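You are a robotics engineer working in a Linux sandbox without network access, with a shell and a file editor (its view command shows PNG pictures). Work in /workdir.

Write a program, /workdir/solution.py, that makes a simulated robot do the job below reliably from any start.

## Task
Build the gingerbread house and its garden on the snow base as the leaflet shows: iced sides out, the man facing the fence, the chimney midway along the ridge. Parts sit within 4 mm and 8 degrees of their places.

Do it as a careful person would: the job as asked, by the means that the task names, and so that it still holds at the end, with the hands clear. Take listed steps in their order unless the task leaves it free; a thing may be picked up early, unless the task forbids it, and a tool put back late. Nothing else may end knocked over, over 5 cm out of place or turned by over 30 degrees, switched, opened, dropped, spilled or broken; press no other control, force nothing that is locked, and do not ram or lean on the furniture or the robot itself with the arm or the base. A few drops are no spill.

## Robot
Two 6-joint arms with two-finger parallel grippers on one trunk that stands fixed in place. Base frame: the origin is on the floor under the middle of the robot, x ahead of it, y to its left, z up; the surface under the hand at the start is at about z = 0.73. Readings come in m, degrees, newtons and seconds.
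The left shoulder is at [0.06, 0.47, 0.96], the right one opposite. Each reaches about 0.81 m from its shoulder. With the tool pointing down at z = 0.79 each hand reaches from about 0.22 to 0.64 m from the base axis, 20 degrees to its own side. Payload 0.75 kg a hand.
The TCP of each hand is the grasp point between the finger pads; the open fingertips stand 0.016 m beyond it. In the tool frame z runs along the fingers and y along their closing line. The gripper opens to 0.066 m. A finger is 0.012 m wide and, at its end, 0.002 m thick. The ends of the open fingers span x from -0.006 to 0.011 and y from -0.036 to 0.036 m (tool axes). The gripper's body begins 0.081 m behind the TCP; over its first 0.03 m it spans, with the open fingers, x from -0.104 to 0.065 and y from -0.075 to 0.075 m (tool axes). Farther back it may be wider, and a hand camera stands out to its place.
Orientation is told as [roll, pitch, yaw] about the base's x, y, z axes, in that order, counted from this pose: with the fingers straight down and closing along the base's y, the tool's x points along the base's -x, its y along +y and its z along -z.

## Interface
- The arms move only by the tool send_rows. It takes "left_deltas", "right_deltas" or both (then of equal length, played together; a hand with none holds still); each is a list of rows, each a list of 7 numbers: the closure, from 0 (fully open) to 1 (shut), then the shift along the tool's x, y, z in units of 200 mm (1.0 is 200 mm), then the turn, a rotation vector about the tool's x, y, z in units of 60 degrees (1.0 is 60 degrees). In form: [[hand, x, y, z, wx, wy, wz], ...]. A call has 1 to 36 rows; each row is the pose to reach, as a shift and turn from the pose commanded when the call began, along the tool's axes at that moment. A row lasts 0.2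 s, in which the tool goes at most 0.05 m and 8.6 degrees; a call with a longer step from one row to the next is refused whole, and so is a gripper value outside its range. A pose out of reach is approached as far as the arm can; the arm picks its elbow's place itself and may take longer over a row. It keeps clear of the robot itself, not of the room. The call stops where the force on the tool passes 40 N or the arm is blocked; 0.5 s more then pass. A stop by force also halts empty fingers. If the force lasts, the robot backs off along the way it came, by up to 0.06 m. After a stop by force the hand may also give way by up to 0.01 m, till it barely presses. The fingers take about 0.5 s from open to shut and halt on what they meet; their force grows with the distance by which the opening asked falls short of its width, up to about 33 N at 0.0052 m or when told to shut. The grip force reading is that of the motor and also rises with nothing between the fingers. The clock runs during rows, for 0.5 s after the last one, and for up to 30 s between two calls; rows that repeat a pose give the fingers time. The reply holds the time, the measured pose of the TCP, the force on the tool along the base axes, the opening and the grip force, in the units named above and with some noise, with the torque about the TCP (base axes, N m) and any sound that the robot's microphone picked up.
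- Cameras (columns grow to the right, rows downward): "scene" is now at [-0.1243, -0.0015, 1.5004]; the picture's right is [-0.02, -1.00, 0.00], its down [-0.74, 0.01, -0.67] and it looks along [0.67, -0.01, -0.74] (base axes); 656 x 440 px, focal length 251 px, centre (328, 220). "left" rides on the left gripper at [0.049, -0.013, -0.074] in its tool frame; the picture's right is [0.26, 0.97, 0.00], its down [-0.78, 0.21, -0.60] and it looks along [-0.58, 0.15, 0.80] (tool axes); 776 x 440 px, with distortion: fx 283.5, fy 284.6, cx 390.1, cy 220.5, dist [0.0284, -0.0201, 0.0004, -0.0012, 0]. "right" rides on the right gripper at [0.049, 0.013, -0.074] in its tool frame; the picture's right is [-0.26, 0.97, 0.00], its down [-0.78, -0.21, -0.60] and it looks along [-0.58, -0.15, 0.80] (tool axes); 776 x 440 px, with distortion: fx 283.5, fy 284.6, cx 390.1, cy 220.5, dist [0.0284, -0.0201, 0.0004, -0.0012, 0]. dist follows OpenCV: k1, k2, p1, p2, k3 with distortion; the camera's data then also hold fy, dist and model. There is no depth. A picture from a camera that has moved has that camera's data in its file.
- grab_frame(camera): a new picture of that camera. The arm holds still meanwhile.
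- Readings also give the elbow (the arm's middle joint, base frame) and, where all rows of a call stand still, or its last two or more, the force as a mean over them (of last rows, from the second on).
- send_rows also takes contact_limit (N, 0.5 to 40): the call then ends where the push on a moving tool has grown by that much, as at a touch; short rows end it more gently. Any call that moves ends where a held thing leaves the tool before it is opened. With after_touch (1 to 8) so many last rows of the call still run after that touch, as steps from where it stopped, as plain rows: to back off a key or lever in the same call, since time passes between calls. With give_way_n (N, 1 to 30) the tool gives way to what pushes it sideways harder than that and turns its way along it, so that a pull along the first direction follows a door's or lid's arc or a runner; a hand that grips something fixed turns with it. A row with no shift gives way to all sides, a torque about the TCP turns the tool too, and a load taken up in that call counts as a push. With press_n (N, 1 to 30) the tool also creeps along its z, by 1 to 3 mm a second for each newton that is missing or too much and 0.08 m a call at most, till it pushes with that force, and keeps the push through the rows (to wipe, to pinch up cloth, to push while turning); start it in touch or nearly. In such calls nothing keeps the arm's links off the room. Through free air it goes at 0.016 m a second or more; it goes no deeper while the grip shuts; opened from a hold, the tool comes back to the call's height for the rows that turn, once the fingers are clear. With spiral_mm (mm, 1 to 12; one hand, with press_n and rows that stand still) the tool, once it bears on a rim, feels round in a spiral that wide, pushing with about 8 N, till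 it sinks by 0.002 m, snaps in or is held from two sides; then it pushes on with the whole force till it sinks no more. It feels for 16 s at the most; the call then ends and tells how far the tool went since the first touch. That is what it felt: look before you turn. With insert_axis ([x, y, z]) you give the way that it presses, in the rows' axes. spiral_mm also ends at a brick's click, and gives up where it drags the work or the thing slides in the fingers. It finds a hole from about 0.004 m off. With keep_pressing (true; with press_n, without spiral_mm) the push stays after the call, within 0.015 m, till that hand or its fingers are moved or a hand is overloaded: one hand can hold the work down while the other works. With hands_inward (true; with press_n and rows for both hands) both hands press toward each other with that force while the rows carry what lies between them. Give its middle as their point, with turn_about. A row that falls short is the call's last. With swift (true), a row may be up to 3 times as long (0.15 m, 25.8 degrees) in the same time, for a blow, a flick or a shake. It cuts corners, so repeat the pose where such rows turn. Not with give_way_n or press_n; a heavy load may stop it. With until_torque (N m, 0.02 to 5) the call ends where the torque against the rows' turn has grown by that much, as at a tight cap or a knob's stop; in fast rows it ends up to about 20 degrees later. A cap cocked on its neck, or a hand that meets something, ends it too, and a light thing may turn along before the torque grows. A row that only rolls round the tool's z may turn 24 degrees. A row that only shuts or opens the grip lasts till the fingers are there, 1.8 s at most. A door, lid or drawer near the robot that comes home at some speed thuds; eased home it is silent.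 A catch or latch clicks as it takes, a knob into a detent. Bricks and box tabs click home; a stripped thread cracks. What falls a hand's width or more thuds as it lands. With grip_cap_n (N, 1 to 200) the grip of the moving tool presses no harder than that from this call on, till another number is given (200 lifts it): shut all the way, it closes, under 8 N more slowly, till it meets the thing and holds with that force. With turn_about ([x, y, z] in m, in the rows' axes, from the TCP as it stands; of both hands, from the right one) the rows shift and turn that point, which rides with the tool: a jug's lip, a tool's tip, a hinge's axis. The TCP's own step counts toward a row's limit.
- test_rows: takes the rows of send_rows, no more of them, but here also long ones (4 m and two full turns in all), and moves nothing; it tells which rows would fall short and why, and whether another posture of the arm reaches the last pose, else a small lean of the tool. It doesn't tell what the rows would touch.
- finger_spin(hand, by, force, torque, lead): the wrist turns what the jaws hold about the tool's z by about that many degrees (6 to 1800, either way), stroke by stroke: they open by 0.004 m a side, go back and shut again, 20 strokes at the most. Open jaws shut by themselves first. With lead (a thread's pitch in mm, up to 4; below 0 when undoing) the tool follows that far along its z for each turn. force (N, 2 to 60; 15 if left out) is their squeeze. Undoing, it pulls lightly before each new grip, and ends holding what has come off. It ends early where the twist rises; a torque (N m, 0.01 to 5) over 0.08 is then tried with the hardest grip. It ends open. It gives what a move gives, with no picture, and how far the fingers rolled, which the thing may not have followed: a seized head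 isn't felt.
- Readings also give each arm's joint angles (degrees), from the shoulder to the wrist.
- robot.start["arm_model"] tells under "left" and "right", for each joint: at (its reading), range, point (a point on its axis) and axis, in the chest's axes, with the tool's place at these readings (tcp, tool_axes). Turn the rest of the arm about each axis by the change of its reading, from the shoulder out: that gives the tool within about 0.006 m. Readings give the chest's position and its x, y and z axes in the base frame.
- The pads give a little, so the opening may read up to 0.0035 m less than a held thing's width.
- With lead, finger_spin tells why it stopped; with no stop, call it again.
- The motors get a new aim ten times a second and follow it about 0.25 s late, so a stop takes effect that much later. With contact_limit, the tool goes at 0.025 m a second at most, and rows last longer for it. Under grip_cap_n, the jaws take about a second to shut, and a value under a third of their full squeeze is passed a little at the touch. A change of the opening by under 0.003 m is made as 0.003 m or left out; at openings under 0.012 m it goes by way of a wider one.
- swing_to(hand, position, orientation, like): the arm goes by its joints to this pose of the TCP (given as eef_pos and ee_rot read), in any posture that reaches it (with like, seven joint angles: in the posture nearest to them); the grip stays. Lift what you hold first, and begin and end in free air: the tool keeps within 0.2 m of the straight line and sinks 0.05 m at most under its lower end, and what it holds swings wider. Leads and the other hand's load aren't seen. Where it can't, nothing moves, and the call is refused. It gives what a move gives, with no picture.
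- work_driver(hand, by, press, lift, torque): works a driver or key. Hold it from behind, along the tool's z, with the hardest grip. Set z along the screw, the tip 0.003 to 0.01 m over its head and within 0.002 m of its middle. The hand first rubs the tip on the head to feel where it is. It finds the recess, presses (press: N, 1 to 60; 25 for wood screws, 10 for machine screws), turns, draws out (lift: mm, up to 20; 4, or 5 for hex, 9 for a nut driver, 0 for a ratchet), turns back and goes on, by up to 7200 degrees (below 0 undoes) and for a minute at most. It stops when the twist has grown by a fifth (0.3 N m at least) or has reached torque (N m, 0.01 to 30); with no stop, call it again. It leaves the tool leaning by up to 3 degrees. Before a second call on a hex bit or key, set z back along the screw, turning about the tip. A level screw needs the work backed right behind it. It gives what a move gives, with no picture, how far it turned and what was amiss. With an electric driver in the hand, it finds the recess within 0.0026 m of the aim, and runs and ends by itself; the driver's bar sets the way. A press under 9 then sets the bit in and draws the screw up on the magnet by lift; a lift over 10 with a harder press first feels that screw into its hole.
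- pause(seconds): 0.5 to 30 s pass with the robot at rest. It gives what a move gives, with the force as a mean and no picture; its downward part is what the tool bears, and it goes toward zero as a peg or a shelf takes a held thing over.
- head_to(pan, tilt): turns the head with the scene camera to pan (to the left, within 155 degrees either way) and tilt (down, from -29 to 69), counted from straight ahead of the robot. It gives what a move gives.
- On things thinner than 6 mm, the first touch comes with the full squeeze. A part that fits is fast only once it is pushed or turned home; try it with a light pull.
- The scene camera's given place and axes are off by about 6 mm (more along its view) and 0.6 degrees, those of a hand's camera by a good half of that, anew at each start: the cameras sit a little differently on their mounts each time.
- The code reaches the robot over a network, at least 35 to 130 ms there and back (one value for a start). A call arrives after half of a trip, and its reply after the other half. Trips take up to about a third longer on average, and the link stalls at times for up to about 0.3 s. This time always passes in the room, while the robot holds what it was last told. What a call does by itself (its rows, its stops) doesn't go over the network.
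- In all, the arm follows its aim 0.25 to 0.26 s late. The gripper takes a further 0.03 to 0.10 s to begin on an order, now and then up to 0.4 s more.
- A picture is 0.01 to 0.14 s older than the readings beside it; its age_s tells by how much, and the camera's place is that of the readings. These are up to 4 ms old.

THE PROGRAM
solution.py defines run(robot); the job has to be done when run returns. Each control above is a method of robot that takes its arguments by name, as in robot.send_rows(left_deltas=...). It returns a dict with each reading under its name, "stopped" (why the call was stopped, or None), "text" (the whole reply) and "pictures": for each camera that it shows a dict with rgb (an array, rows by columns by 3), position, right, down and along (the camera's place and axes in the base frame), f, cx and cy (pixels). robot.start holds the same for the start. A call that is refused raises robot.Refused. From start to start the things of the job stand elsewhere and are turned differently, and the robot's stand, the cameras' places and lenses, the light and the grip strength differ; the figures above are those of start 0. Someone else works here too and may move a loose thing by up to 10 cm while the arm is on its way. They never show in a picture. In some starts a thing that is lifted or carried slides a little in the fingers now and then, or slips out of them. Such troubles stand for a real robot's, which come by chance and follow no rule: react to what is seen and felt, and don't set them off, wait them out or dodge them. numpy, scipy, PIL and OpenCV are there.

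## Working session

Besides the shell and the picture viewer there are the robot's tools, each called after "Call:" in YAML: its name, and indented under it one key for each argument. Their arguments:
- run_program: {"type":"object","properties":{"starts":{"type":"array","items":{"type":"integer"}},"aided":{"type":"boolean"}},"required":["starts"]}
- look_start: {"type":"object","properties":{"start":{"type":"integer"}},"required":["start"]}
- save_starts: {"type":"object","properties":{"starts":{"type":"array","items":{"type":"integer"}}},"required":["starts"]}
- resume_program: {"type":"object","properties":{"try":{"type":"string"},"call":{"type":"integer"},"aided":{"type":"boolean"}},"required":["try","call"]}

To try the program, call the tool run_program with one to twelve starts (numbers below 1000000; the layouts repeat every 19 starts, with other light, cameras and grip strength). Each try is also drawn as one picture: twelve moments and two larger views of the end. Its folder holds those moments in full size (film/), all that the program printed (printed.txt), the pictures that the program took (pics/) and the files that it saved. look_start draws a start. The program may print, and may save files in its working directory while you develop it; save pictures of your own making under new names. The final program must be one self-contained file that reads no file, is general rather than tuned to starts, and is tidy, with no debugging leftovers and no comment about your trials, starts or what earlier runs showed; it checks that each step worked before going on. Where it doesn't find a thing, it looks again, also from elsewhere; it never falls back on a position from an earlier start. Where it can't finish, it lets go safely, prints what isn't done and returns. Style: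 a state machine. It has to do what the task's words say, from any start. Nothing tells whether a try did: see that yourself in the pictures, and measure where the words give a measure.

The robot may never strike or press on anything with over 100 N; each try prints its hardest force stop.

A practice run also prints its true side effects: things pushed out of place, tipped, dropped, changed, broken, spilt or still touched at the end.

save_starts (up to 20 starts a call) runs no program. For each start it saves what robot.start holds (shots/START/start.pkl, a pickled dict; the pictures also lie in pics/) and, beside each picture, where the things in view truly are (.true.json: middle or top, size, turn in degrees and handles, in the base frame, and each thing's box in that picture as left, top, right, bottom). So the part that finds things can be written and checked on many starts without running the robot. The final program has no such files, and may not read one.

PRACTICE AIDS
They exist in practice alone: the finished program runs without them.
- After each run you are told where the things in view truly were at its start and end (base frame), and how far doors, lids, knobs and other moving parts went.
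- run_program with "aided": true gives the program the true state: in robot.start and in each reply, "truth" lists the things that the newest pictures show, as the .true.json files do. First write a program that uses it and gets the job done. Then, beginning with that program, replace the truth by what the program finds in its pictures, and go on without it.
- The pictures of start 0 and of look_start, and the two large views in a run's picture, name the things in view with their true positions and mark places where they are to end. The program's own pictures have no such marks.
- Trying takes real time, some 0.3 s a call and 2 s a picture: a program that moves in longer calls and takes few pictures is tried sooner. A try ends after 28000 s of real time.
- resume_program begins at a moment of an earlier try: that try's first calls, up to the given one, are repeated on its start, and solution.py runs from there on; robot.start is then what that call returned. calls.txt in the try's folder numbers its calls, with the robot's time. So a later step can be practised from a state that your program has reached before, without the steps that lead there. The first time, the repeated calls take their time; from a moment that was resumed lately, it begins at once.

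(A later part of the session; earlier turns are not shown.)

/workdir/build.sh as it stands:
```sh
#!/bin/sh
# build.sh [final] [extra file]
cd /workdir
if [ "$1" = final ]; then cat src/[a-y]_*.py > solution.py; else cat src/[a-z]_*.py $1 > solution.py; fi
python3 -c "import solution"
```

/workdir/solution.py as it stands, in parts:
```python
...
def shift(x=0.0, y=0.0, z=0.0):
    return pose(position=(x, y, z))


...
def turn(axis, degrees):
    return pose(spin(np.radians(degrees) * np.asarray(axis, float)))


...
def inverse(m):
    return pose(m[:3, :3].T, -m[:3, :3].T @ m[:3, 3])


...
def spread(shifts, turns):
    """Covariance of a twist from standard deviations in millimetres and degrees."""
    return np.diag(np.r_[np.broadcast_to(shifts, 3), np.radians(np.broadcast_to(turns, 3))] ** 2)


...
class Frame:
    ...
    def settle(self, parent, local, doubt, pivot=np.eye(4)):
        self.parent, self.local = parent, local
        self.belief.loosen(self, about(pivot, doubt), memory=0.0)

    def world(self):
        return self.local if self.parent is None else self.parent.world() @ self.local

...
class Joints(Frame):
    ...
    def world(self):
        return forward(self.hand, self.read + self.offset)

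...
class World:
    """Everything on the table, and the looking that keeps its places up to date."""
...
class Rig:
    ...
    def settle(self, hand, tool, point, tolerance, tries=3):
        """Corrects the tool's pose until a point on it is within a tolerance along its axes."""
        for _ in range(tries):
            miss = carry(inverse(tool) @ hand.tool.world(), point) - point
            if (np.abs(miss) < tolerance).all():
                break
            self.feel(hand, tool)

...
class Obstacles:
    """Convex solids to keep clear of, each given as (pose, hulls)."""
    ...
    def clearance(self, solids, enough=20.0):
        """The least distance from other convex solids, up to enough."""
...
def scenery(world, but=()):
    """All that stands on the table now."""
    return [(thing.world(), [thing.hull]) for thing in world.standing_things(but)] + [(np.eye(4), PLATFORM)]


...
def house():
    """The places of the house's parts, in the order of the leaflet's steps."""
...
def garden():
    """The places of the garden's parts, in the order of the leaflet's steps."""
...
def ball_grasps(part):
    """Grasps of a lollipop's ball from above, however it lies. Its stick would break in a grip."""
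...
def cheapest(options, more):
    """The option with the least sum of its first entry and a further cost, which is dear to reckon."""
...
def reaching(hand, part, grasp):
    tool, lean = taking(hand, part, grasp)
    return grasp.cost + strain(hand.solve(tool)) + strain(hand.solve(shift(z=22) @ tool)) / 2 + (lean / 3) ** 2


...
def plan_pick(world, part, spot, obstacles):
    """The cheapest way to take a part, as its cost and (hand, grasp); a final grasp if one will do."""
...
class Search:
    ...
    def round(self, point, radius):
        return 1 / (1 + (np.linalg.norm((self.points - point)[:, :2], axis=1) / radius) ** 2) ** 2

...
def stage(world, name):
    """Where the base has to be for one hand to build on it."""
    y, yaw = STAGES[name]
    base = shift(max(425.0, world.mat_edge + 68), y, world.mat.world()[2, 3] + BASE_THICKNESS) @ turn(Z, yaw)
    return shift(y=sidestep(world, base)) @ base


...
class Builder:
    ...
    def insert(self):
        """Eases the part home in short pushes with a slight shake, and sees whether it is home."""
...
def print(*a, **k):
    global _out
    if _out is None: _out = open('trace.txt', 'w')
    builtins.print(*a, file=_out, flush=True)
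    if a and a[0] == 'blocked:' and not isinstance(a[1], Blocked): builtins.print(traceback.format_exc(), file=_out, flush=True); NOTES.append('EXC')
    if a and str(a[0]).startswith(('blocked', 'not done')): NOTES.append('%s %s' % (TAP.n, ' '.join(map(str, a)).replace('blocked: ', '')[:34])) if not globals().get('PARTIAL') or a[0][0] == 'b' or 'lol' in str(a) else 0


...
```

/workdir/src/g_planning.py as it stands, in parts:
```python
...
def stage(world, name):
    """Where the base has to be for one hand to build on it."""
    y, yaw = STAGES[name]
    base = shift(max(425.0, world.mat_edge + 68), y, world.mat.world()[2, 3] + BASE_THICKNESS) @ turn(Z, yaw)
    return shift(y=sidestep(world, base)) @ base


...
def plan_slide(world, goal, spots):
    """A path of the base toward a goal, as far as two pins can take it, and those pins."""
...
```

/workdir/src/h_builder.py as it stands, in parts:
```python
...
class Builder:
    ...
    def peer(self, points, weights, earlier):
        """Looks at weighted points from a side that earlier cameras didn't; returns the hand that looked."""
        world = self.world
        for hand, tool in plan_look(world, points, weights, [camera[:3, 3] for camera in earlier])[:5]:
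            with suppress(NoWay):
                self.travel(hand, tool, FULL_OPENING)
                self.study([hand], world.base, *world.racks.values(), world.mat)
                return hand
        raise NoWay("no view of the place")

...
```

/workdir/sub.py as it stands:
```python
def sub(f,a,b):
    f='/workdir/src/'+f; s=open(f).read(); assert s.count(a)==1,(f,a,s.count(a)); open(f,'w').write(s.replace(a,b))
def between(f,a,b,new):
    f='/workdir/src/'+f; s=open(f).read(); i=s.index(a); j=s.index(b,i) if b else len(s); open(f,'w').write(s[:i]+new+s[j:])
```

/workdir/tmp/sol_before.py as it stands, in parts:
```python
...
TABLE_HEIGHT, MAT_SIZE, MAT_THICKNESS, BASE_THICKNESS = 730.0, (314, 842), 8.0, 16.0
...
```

```bash
cd /workdir && grep -n "^def ball_grasps" -A26 src/g_planning.py; grep -n "^def reaching" -A34 src/g_planning.py; grep -n "^def grasps" -A32 src/g_planning.py; sed -n 1,36p src/e_world.py
```

```text
304:def ball_grasps(part):
305-    """Grasps of a lollipop's ball from above, however it lies. Its stick would break in a grip."""
306-    into, found = pose(part.world()[:3, :3].T), []
307-    for yaw, tilt, sway, depth in product(range(0, 360, 10), range(-50, 51, 10), range(-30, 31, 10), (4.5, 2.5)):
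308-        tool = into @ turn(Z, yaw) @ turn(X, 180 + sway) @ turn(Y, tilt) @ shift(z=depth) @ shift(*-TIP)
309-        if abs(tool[2, 1]) < 0.72 and tool[2, 2] < 0.75:
310-            cost = 4 * tool[2, 1] ** 2 + (tilt / 45) ** 2 + (sway / 15) ** 2 + 4.5 - depth
311-            found.append(Grasp(tool, 22.0, cost, play=2.5 * depth + 2))
312-    return found
313-
314-
315-def crowding(room):
316-    return np.inf if room < -1 else (max(0, 9 - room) / 4) ** 2 + 4 * max(0, 1.5 - room)
317-
318-
319-def cheapest(options, more):
320-    """The option with the least sum of its first entry and a further cost, which is dear to reckon."""
321-    best = (np.inf, None)
322-    for option in sorted(options, key=lambda option: option[0]):
323-        if option[0] >= best[0]:
324-            break
325-        best = min(best, (option[0] + more(*option[1:]), option[1:]), key=lambda entry: entry[0])
326-    return best
327-
328-
329-def taking(hand, part, grasp):
330-    """The tool's pose for taking a part, and its lean: a plate in a slot follows a little of that."""
335:def reaching(hand, part, grasp):
336-    tool, lean = taking(hand, part, grasp)
337-    return grasp.cost + strain(hand.solve(tool)) + strain(hand.solve(shift(z=22) @ tool)) / 2 + (lean / 3) ** 2
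338-
339-
340-def squeezing_in(hand, part, grasp, obstacles):
341-    """The cost of the room round a grasp; fingers that go down to a top need more of it at their sides."""
342-    tool, spare = taking(hand, part, grasp)[0], {0: 0.0, 6: 1.5 * grasp.sink, 20: 0.0}
343-    return crowding(min(obstacles.clearance(hand.body(tool @ shift(z=-back), grasp.opening), 9 + more) - more
344-                        for back, more in spare.items()))
345-
346-
347-def lifting(world, hand):
348-    """The way up for a part that lay flat: straight, or slanting away from what stands close to it."""
349-    part, obstacles = hand.held, Obstacles(scenery(world, [hand.held]))
350-
351-    def room(way):
352-        tools = [shift(*way * min(height, 32) + Z * max(height - 32, 0)) @ hand.tool.world()
353-                 for height in range(16, 120, 16)]
354-        return min(obstacles.clearance(hand.body(tool) + [(tool @ part.local, [part.hull])], 10) for tool in tools)
355-
356-    return max([Z] + [Z + 0.7 * turn(Z, yaw)[:3, 0] for yaw in range(0, 360, 45)], key=room)
357-
358-
359-def placing(world, hand, spot, grasp, obstacles):
360-    """The cost of putting a part in its place by a grasp, and the best of the place's variants."""
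361-    options = []
362-    for local in spot.variants():
363-        tools = [world.base.world() @ spot.short(local, back) @ grasp.tool for back in (2, spot.depth + 18)]
364-        options.append((sum(strain(hand.solve(tool)) for tool in tools) * 0.75, local, tools[0]))
365-    cost, best = cheapest(options, lambda _, tool: crowding(obstacles.clearance(hand.body(tool, grasp.width + 8), 9)))
366-    return cost, best and best[0]
367-
368-
369-def final_grasps(world, hand, spot, obstacles):
243:def grasps(spot):
244-    """The ways to hold a part so that it can be put in this place."""
245-    if spot.kind == "lollipop":
246-        return [Grasp(turn(Z, twirl) @ turn(X, 180) @ turn(Y, -tilt) @ ON_BALL, 22.0, (tilt / 35) ** 2, final=True)
247-                for twirl in range(0, 360, 15) for tilt in range(0, 51, 10)]
248-    found, (play, give) = [], (30.0, 22.0) if "gable" in spot.kind else (16.0, 10.0)
249-    for facing in (0, 90, 180, 270) if spot.kind == "chimney" else (0, 180):
250-        width = (32.0 if facing % 180 else 24.0) if spot.kind == "chimney" else 6.0
251-        for tilt, higher in product(range(-40, 41, 5), (0, 5, 10) if spot.kind == "man" else (0,)):
252-            tool = pinch((0, spot.grip + higher), 0, facing) @ turn_about(TIP, Y, -tilt)
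253-            cost = (tilt / (32 if tilt > 0 else 20)) ** 2 + (higher / 8) ** 2
254-            found.append(Grasp(tool, width, cost, play, give, final=True))
255-    return found
256-
257-
258-# Where a part that lies flat can be pinched by its edges: middle, closing direction, width, play.
259-EDGES = {"wall": [((s * 50.1, 48), 0, 11.8, 5.5) for s in (-1, 1)],
260-         "back gable": [((s * 54.6, 17), 0, 10.8, 5.5) for s in (-1, 1)],
261-         "roof": [((s * 51.1, 45), 0, 13.8, 5.5) for s in (-1, 1)],
262-         "forked tree": [((0, 22), 0, 43, 14), ((0, -7), 0, 28, 14)],
263-         "pointed tree": [((0, 22), 0, 43, 14), ((0, 41), 0, 30, 14)],
264-         "man": [((0, 32), 0, 39, 14), ((0, 47), 0, 19, 12), ((0, 4), 0, 28, 14),
265-                 *(((s * 15.5, 32), 90, 10, 11) for s in (-1, 1)), *(((s * 15, 18.5), 90, 37, 12) for s in (-1, 1))],
266-         "fence": [((x, 11), 90, 44, 14) for x in (-13, 0, 13)]}
267-EDGES["front gable"] = EDGES["back gable"] + [((s * 37, 18), 0, 46, 12) for s in (-1, 1)]
268-
269-
270-def edge_grasps(part):
271-    found, angles = [], list(product(range(-40, 41, 10), range(-18, 19, 6), (0, 180), (0, 180)))
272-    for (middle, closing, width, play), (tilt, sway, side, flip) in product(EDGES.get(part.name, ()), angles):
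273-        rise = np.sin(np.radians(np.abs([tilt, sway])))
274-        depth = 2.5 - 5.2 * rise[0] - (width + play) / 2 * rise[1]
275-        if (width + play / 2) * rise[1] < 3.5:
# ---------------------------------------------------------------- the kit and its leaflet

def standing(x, y, z, yaw):
    """A plate on edge; at a yaw of 0 its iced face looks along -y."""
    return shift(x, y, z) @ turn(Z, yaw) @ turn(X, 90)


def on_slope(side):
    return standing(0, 35, 118, 90 * side) @ turn(X, -45) @ shift(0, -92, 3)


SHAPES = {"wall": wall_shape(), "front gable": gable_shape(True), "back gable": gable_shape(False),
          "roof": roof_shape(), "chimney": chimney_shape(), "forked tree": tree_shape(True),
          "pointed tree": tree_shape(False), "lollipop": lollipop_shape(), "man": man_shape(),
          "fence": fence_shape()}

LOOK_ALIKE_FLIPS = {"wall": (Y,), "front gable": (Y,), "man": (Y,), "roof": (X, Y, Z)}

# The racks stand on the mat, and the parts are packed into them like this.
RACKS = {
    "plate rack": (shift(5, 300, 14), rack_shape(300, 150, [rectangle(x, 0, 8, 128) for x in range(-130, 131, 52)])),
    "garden rack": (shift(-11, -313, 14), rack_shape(250, 200, [rectangle(x, 0, 8, 180) for x in (-105, -40, 25)]
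                                                  + [rectangle(90, 57, 8, 66)])),
    "block": (shift(145, -315.5, 30), [Slab(rectangle(0, 0, 24, 105), -30, 0, WHITE, flank=SHADE,
                                            holes=[disc(0, y, 2.7, 8) for y in (-32.5, 32.5)])])}
PACKING = [("wall", "plate rack", standing(-130, 0, -3, -90)), ("wall", "plate rack", standing(-78, 0, -3, -90)),
           ("roof", "plate rack", standing(-26, 0, -14, -90)), ("roof", "plate rack", standing(26, 0, -14, -90)),
           ("back gable", "plate rack", standing(78, 0, -14, -90)),
           ("front gable", "plate rack", standing(130, 0, -14, -90)),
           ("chimney", "garden rack", standing(95, -45, 0, -90)), ("man", "garden rack", standing(90, 57, -3, -90))]
for side in (-1, 1):
    PACKING += [("fence", "garden rack", standing(-105, 49 * side, -3, -90)),
                ("forked tree", "garden rack", standing(-40, 45 * side, -3, -90)),
                ("pointed tree", "garden rack", standing(25, 45 * side, -14, -90)),
                ("lollipop", "block", shift(0, 32.5 * side, 28))]
```

```bash
cd /workdir && cat > tmp/lolmc.py <<'E'
import sys,importlib,numpy as np,time
sys.path.insert(0,'/workdir')
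import solution as S
from solution import *
from builtins import print
dx=float(sys.argv[1]); rng=np.random.default_rng(int(sys.argv[3]) if len(sys.argv)>3 else 1); n=0; bad=0
w=World(); w.mat.local=shift(482+dx,32,738); w.mat_edge=325+dx
w.base.local=inverse(w.mat.world())@stage(w,'right'); spots=house()+garden()
spot=[s for s in spots if s.kind=='lollipop'][0]
lol=[p for p in w.parts if p.name=='lollipop']; part=lol[0]; lol[1].located=False
for p in w.parts:
    if p.name not in('lollipop','fence'): p.located=False
for t in (w.base,*w.racks.values()): t.located=True
while n<int(sys.argv[2]):
    x,y=rng.uniform(110,215),rng.uniform(-420,-150); z=11.5 if x<157 else 3.5
    part.settle(w.mat,shift(x,y,z)@turn(Z,rng.uniform(0,360))@turn(Y,81),spread(1,1)); part.located=True
    ob=Obstacles(scenery(w,[part]))
    if ob.clearance([(part.world(),[part.hull])])<-0.7 : continue
    n+=1; cost,found=plan_pick(w,part,spot,ob)
    if found is None or cost>45:
        bad+=found is None
        free=cheapest([(reaching(h,part,g),h,g) for h in w.hands.values() for g in ball_grasps(part)],lambda h,g:0)[0]
        print('rel %.0f %.0f'%(x,y),'stick to',np.round(-part.world()[:2,2],1),'cost %.0f'%cost,'reach only %.0f'%free,flush=True)
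print('bad',bad,'of',n)
E
(timeout 560 python3 tmp/lolmc.py 50 60 > tmp/d1.txt 2>&1 & timeout 560 python3 tmp/lolmc.py 0 60 > tmp/d2.txt 2>&1; wait; cat tmp/d1.txt; echo; cat tmp/d2.txt)
```

```text
rel 197 -310 stick to [0.9 0.3] cost inf reach only 4
rel 211 -224 stick to [1.  0.3] cost inf reach only inf
rel 200 -183 stick to [ 1.  -0.2] cost inf reach only inf
rel 186 -194 stick to [ 0.2 -1. ] cost inf reach only 17
rel 197 -181 stick to [0.5 0.8] cost inf reach only inf
rel 186 -243 stick to [ 0.9 -0.4] cost inf reach only 7
rel 201 -249 stick to [-0.4  0.9] cost inf reach only 15
rel 215 -354 stick to [ 0. -1.] cost inf reach only 8
rel 172 -193 stick to [0.1 1. ] cost 47 reach only 9
rel 212 -211 stick to [-0.3  1. ] cost inf reach only inf
rel 211 -312 stick to [ 0.3 -0.9] cost inf reach only 10
rel 176 -233 stick to [1.  0.1] cost 45 reach only 5
rel 189 -300 stick to [-0.2 -1. ] cost inf reach only 5
rel 200 -222 stick to [0.8 0.6] cost inf reach only 16
rel 191 -277 stick to [0.8 0.6] cost 48 reach only 5
rel 210 -205 stick to [0.5 0.9] cost inf reach only inf
rel 173 -350 stick to [ 0.1 -1. ] cost inf reach only 4
rel 211 -217 stick to [ 0.5 -0.8] cost inf reach only inf
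rel 207 -252 stick to [-0.7 -0.7] cost inf reach only 12
rel 178 -164 stick to [ 0.6 -0.8] cost inf reach only inf
rel 211 -296 stick to [-0.5  0.8] cost inf reach only 10
rel 209 -245 stick to [0.9 0.5] cost inf reach only 16
rel 206 -281 stick to [ 0.3 -0.9] cost inf reach only 11
rel 195 -171 stick to [0.5 0.8] cost inf reach only inf
rel 176 -317 stick to [0.4 0.9] cost inf reach only 3
rel 183 -195 stick to [ 0.6 -0.8] cost inf reach only 17
rel 214 -310 stick to [ 0.3 -0.9] cost inf reach only 12
rel 195 -294 stick to [ 0.1 -1. ] cost inf reach only 7
rel 178 -345 stick to [0.2 1. ] cost inf reach only 3
rel 182 -301 stick to [ 0.9 -0.5] cost inf reach only 4
bad 27 of 60

rel 201 -249 stick to [-0.4  0.9] cost 45 reach only 5
rel 173 -350 stick to [ 0.1 -1. ] cost inf reach only 1
rel 195 -294 stick to [ 0.1 -1. ] cost inf reach only 3
rel 178 -345 stick to [0.2 1. ] cost 45 reach only 1
bad 2 of 60
```

```bash
cd /workdir && (timeout 500 python3 exp/dry.py 100 40 2>&1 | tail -4 | cut -c1-300; grep -c . tmp/trace.txt; grep -E "blocked|not done" tmp/trace.txt | sort | uniq -c | head; echo; timeout 500 python3 exp/dry.py -150 100 2>&1 | tail -4 | cut -c1-300; grep -E "blocked|not done" tmp/trace.txt | sort | uniq -c | head)
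```

```text
NOTES 356 hand forke; 371 hand forke; 387 hand forke; 592 not done: right forked tree half; 592 not done: right pointed tree half; 592 not done: right lollipop
OFF [] calls 593 t 834.9000000000004 real 69 cpu 70
416
      1 not done: right forked tree half
      1 not done: right lollipop
      1 not done: right pointed tree half

NOTES 464 not done: right wall; 464 not done: back gable; 464 not done: front gable; 464 not done: left roof panel; 464 not done: right roof panel; 464 not done: chimney
OFF [] calls 465 t 614.4999999999995 real 32 cpu 35
      1 not done: back gable
      1 not done: chimney
      1 not done: front gable
      1 not done: left roof panel
      1 not done: right roof panel
      1 not done: right wall
```

```bash
cd /workdir && cat > tmp/e.py <<'E'
import sys; sys.path.insert(0,'/workdir')
from sub import *
sub('g_planning.py','''    base = shift(max(425.0, world.mat_edge + 68), y, world.mat.world()[2, 3] + BASE_THICKNESS) @ turn(Z, yaw)
''','''    base = shift(np.clip(world.mat_edge + 68, 425, 458), y, world.mat.world()[2, 3] + BASE_THICKNESS) @ turn(Z, yaw)
''')
E
python3 tmp/e.py && ./build.sh && (timeout 500 python3 exp/dry.py 100 40 2>&1 | tail -4 | cut -c1-300); sed -n 1,30p src/a_geometry.py; awk 'length>120' src/[a-y]_*.py | wc -l; python3 -m pyflakes --version 2>/dev/null
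```

```text
NOTES 
OFF [] calls 639 t 872.3000000000003 real 39 cpu 41
"""Builds the gingerbread house and its garden on the snow base.

Lengths are in millimetres and poses are 4x4 matrices. A twist is a shift followed by a
rotation vector, in the axes of the frame that it moves.
"""
from collections import Counter
from contextlib import suppress
from itertools import product
from types import SimpleNamespace

import cv2
import numpy as np
from scipy.spatial import ConvexHull
from scipy.spatial.transform import Rotation

# ---------------------------------------------------------------- geometry

X, Y, Z = np.eye(3)
HANDS = ("left", "right")


def pose(rotation=np.eye(3), position=(0, 0, 0)):
    m = np.eye(4)
    m[:3, :3], m[:3, 3] = rotation, position
    return m


def shift(x=0.0, y=0.0, z=0.0):
    return pose(position=(x, y, z))

0
```

```bash
cd /workdir && ./build.sh final && python3 - <<'E'
import ast,re,collections
src=open('/workdir/solution.py').read(); t=ast.parse(src)
words=collections.Counter(re.findall(r'[A-Za-z_]\w*',src))
for n in ast.walk(t):
    names=[]
    if isinstance(n,(ast.FunctionDef,ast.ClassDef)): names=[n.name]+([a.arg for a in n.args.args] if isinstance(n,ast.FunctionDef) else [])
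    elif isinstance(n,ast.Name) and isinstance(n.ctx,ast.Store): names=[n.id]
    elif isinstance(n,ast.Attribute) and isinstance(n.ctx,ast.Store): names=[n.attr]
    elif isinstance(n,ast.alias): names=[n.name]
    for k in names:
        if words[k]<2: print('unused',k)
for f in ast.walk(t):
    if isinstance(f,ast.FunctionDef):
        st={n.id for n in ast.walk(f) if isinstance(n,ast.Name) and isinstance(n.ctx,ast.Store)}|{a.arg for a in f.args.args}
        ld={n.id for n in ast.walk(f) if isinstance(n,ast.Name) and isinstance(n.ctx,ast.Load)}
        u=st-ld-{'_','self'}
        if u: print(f.name,u)
print(len(src.splitlines()),'lines')
E
grep -n "#" solution.py | grep -v "# ---" | cut -c1-170; grep -n -i "open(\|print(\|truth\|import " solution.py; grep -n -i "trial\|start \|starts\|earlier run\|debug" solution.py | cut -c1-160
```

```text
unused numpy
cloud {'step'}
edges {'eye'}
slide_base {'rig'}
2656 lines
372:# A plate's x runs across it, its y up and its z out of the iced face.
479:EDGE_NOISE = 0.3  # pixels
480:SHARP_NOISE, ROUND_NOISE = 0.2, 0.35  # millimetres; a shiny ball's rim shifts with the light
901:# The racks stand on the mat, and the parts are packed into them like this.
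929:# Ever wider allowances for a thing's having moved since it was last seen.
1132:TOUCH = 16.0  # N; the joints' friction alone reads less than this
1604:# Where a part that lies flat can be pinched by its edges: middle, closing direction, width, play.
1915:# The base is slid into each arm's reach by shut finger tips that sit in two of its free slots.
1917:# Where finger tips can stand in the slots of the trees, the fences and the walls; x runs along the slot.
2023:                crosswise = abs(a.slot[:, 0] @ b.slot[:, 1])  # tips in such slots tend to ride out in a long turn
2039:PAD_STIFFNESS = 5.0  # N/mm; fingers that are told to shut fully meet a thin part with their whole force
6:from collections import Counter
7:from contextlib import suppress
8:from itertools import product
9:from types import SimpleNamespace
11:import cv2
12:import numpy as np
13:from scipy.spatial import ConvexHull
14:from scipy.spatial.transform import Rotation
2067:                print("blocked:", trouble)
2073:                print("not done:", spot.name)
2234:    def reopen(self, spot, located):
2483:                self.reopen(mate, False)
2611:                self.reopen(spot, seen > 0)
358:        self.points = np.array([start + k * way for start, way, steps in runs for k in steps])
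1175:    """Resamples a path of joint poses into rows that start and end gently."""
1274:        origin = hand.tool.world() if start is None else start
1277:        path[0] = hand.joints.read if start is None else path[0]
1303:        start = self.aim[hand.name] + self.resting_aim(hand) - before
1304:        self.call({hand: list(np.linspace(start, start + step, rows + 1)[1:])})
1941:    straight = [shift(*(goal - start)[:2, 3] * k) @ start @ turn(Z, swing * k) for k in shares]
2087:        """Takes a hand to a pose by a clear way; its fingers narrow at the start or widen at the end."""
```

```bash
cd /workdir && grep -n "def cloud" -B3 -A10 src/b_shapes.py; grep -n "def edges" -B1 -A6 src/b_shapes.py; grep -n "\.cloud(\|\.edges(" src/*.py | cut -c1-150; grep -n "^# The base is slid" -B3 -A8 src/g_planning.py; grep -n "def slide_base" -A4 src/h_builder.py
```

```text
122-            colour[near] = np.where(on_face, face, self.flanks[reach.argmin(1)])
123-        return depth, colour
124-
125:    def cloud(self, step):
126-        """Points along the rims."""
127-        rim = np.vstack([corner + side * share for corner, side in zip(self.corners, self.sides)
128-                         for share in np.arange(0, 1, step / np.linalg.norm(side))])
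129-        return np.vstack([lifted(rim, self.low), lifted(rim, self.high)]
130-                         + [lifted(self.corners, level) for level in self.levels[1::3]])
131-
132-
133-class Ball:
134-    def __init__(self, radius, colour):
135-        self.radius, self.colour = radius, colour
--
147-        depth = np.where((half > 0) & (middle > 0), middle - np.sqrt(np.abs(half)), np.inf)
148-        return depth, np.full(len(rays), self.colour)
149-
150:    def cloud(self, step):
151-        grid = np.mgrid[-2:3, -2:3, -2:3].reshape(3, -1).T
152-        return unit(grid[np.abs(grid).max(1) == 2]) * self.radius
153-
154-
155-class Hull:
156-    """A convex solid. Seen by a camera, it is a piece of a gripper."""
157-
158-    def __init__(self, points):
159-        hull = ConvexHull(np.array(points, float))
160-        self.corners = hull.points[hull.vertices]
86-
87:    def edges(self, eye):
88-        """Points and tangents of the edges that may show from the eye."""
89-        found = []
90-        for points, tangents, is_mark in self.lines:
91-            steep = np.abs(unit(eye - points)[:, 2]) > (0.3 if is_mark else -1)
92-            found.append((points[steep], tangents[steep]))
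93-        sight = self.corners - eye[:2]
--
136-
137:    def edges(self, eye):
138-        toward, sine = unit(eye), self.radius / np.linalg.norm(eye)
139-        axes = np.linalg.svd(toward[None])[2][1:]
140-        points, tangents = along_ring(disc(0, 0, self.radius * np.sqrt(1 - sine ** 2), 48), 9)
141-        return points @ axes + toward * self.radius * sine, tangents @ axes
142-
143-    def hit(self, eye, rays):
--
203-
204:    def edges(self, eye):
205-        return self.points, self.tangents
206-
207-
208-FINGERS = {side: finger(side) for side in (-1, 1)}
209-PALM = [block((-22, 20), (-76, 76), (-105, -76)), block((-38, 30), (-30, 30), (-140, -80)),
210-        block((20, 68), (-36, 36), (-105, -68)), block((-120, -38), (-25, 25), (-142, -88)),
src/c_vision.py:80:        found = [piece.edges(inverse(place)[:3, 3]) for piece in pieces]
src/d_belief.py:90:        self.hull = Hull(np.vstack([piece.cloud(5.0) for piece in pieces]))
src/z_dev.py:54:    pts = np.vstack([p.cloud(5.0) for p in SHAPES[spot.kind]]); want = carry(spot.local, (pts.min(0) + pts.max(0)) / 2)
566-        return bool(patches)
567-
568-
569:# The base is slid into each arm's reach by shut finger tips that sit in two of its free slots.
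570-
571-# Where finger tips can stand in the slots of the trees, the fences and the walls; x runs along the slot.
572-SLOTS = [shift(side * x, y, -6) @ turn(Z, side * yaw) for side in (-1, 1)
573-         for x, y, yaw in ((106, -40, 0), (68, -95, 0), (45, 19, 90), (45, 51, 90))]
574-STAGES = {"left": (112.0, -90.0), "right": (0.0, -38.0)}
575-
576-
577-def sidestep(world, base):
270:    def slide_base(self):
271-        """Turns and shifts the base toward where the hand that builds next can reach all places."""
272-        world, rig = self.world, self.rig
273-        path, pins = plan_slide(world, stage(world, self.spot.hand), self.spots)
274-        self.park(*world.hands.values())
```

```bash
cd /workdir && cat > tmp/e.py <<'E'
import sys; sys.path.insert(0,'/workdir')
from sub import *
sub('h_builder.py','''        world, rig = self.world, self.rig
        path, pins = plan_slide(''','''        world = self.world
        path, pins = plan_slide(''')
sub('g_planning.py','''two of its free slots.

# Where finger tips can stand in the slots of the trees, the fences and the walls; x runs along the slot.
''','''two of its free slots:
# those of the trees, the fences or the walls. The x of each of these poses runs along its slot.
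''')
E
python3 tmp/e.py && ./build.sh final && cp -r src old/src_056 && cp solution.py old/final_056.py
```

```text
(no output)
```

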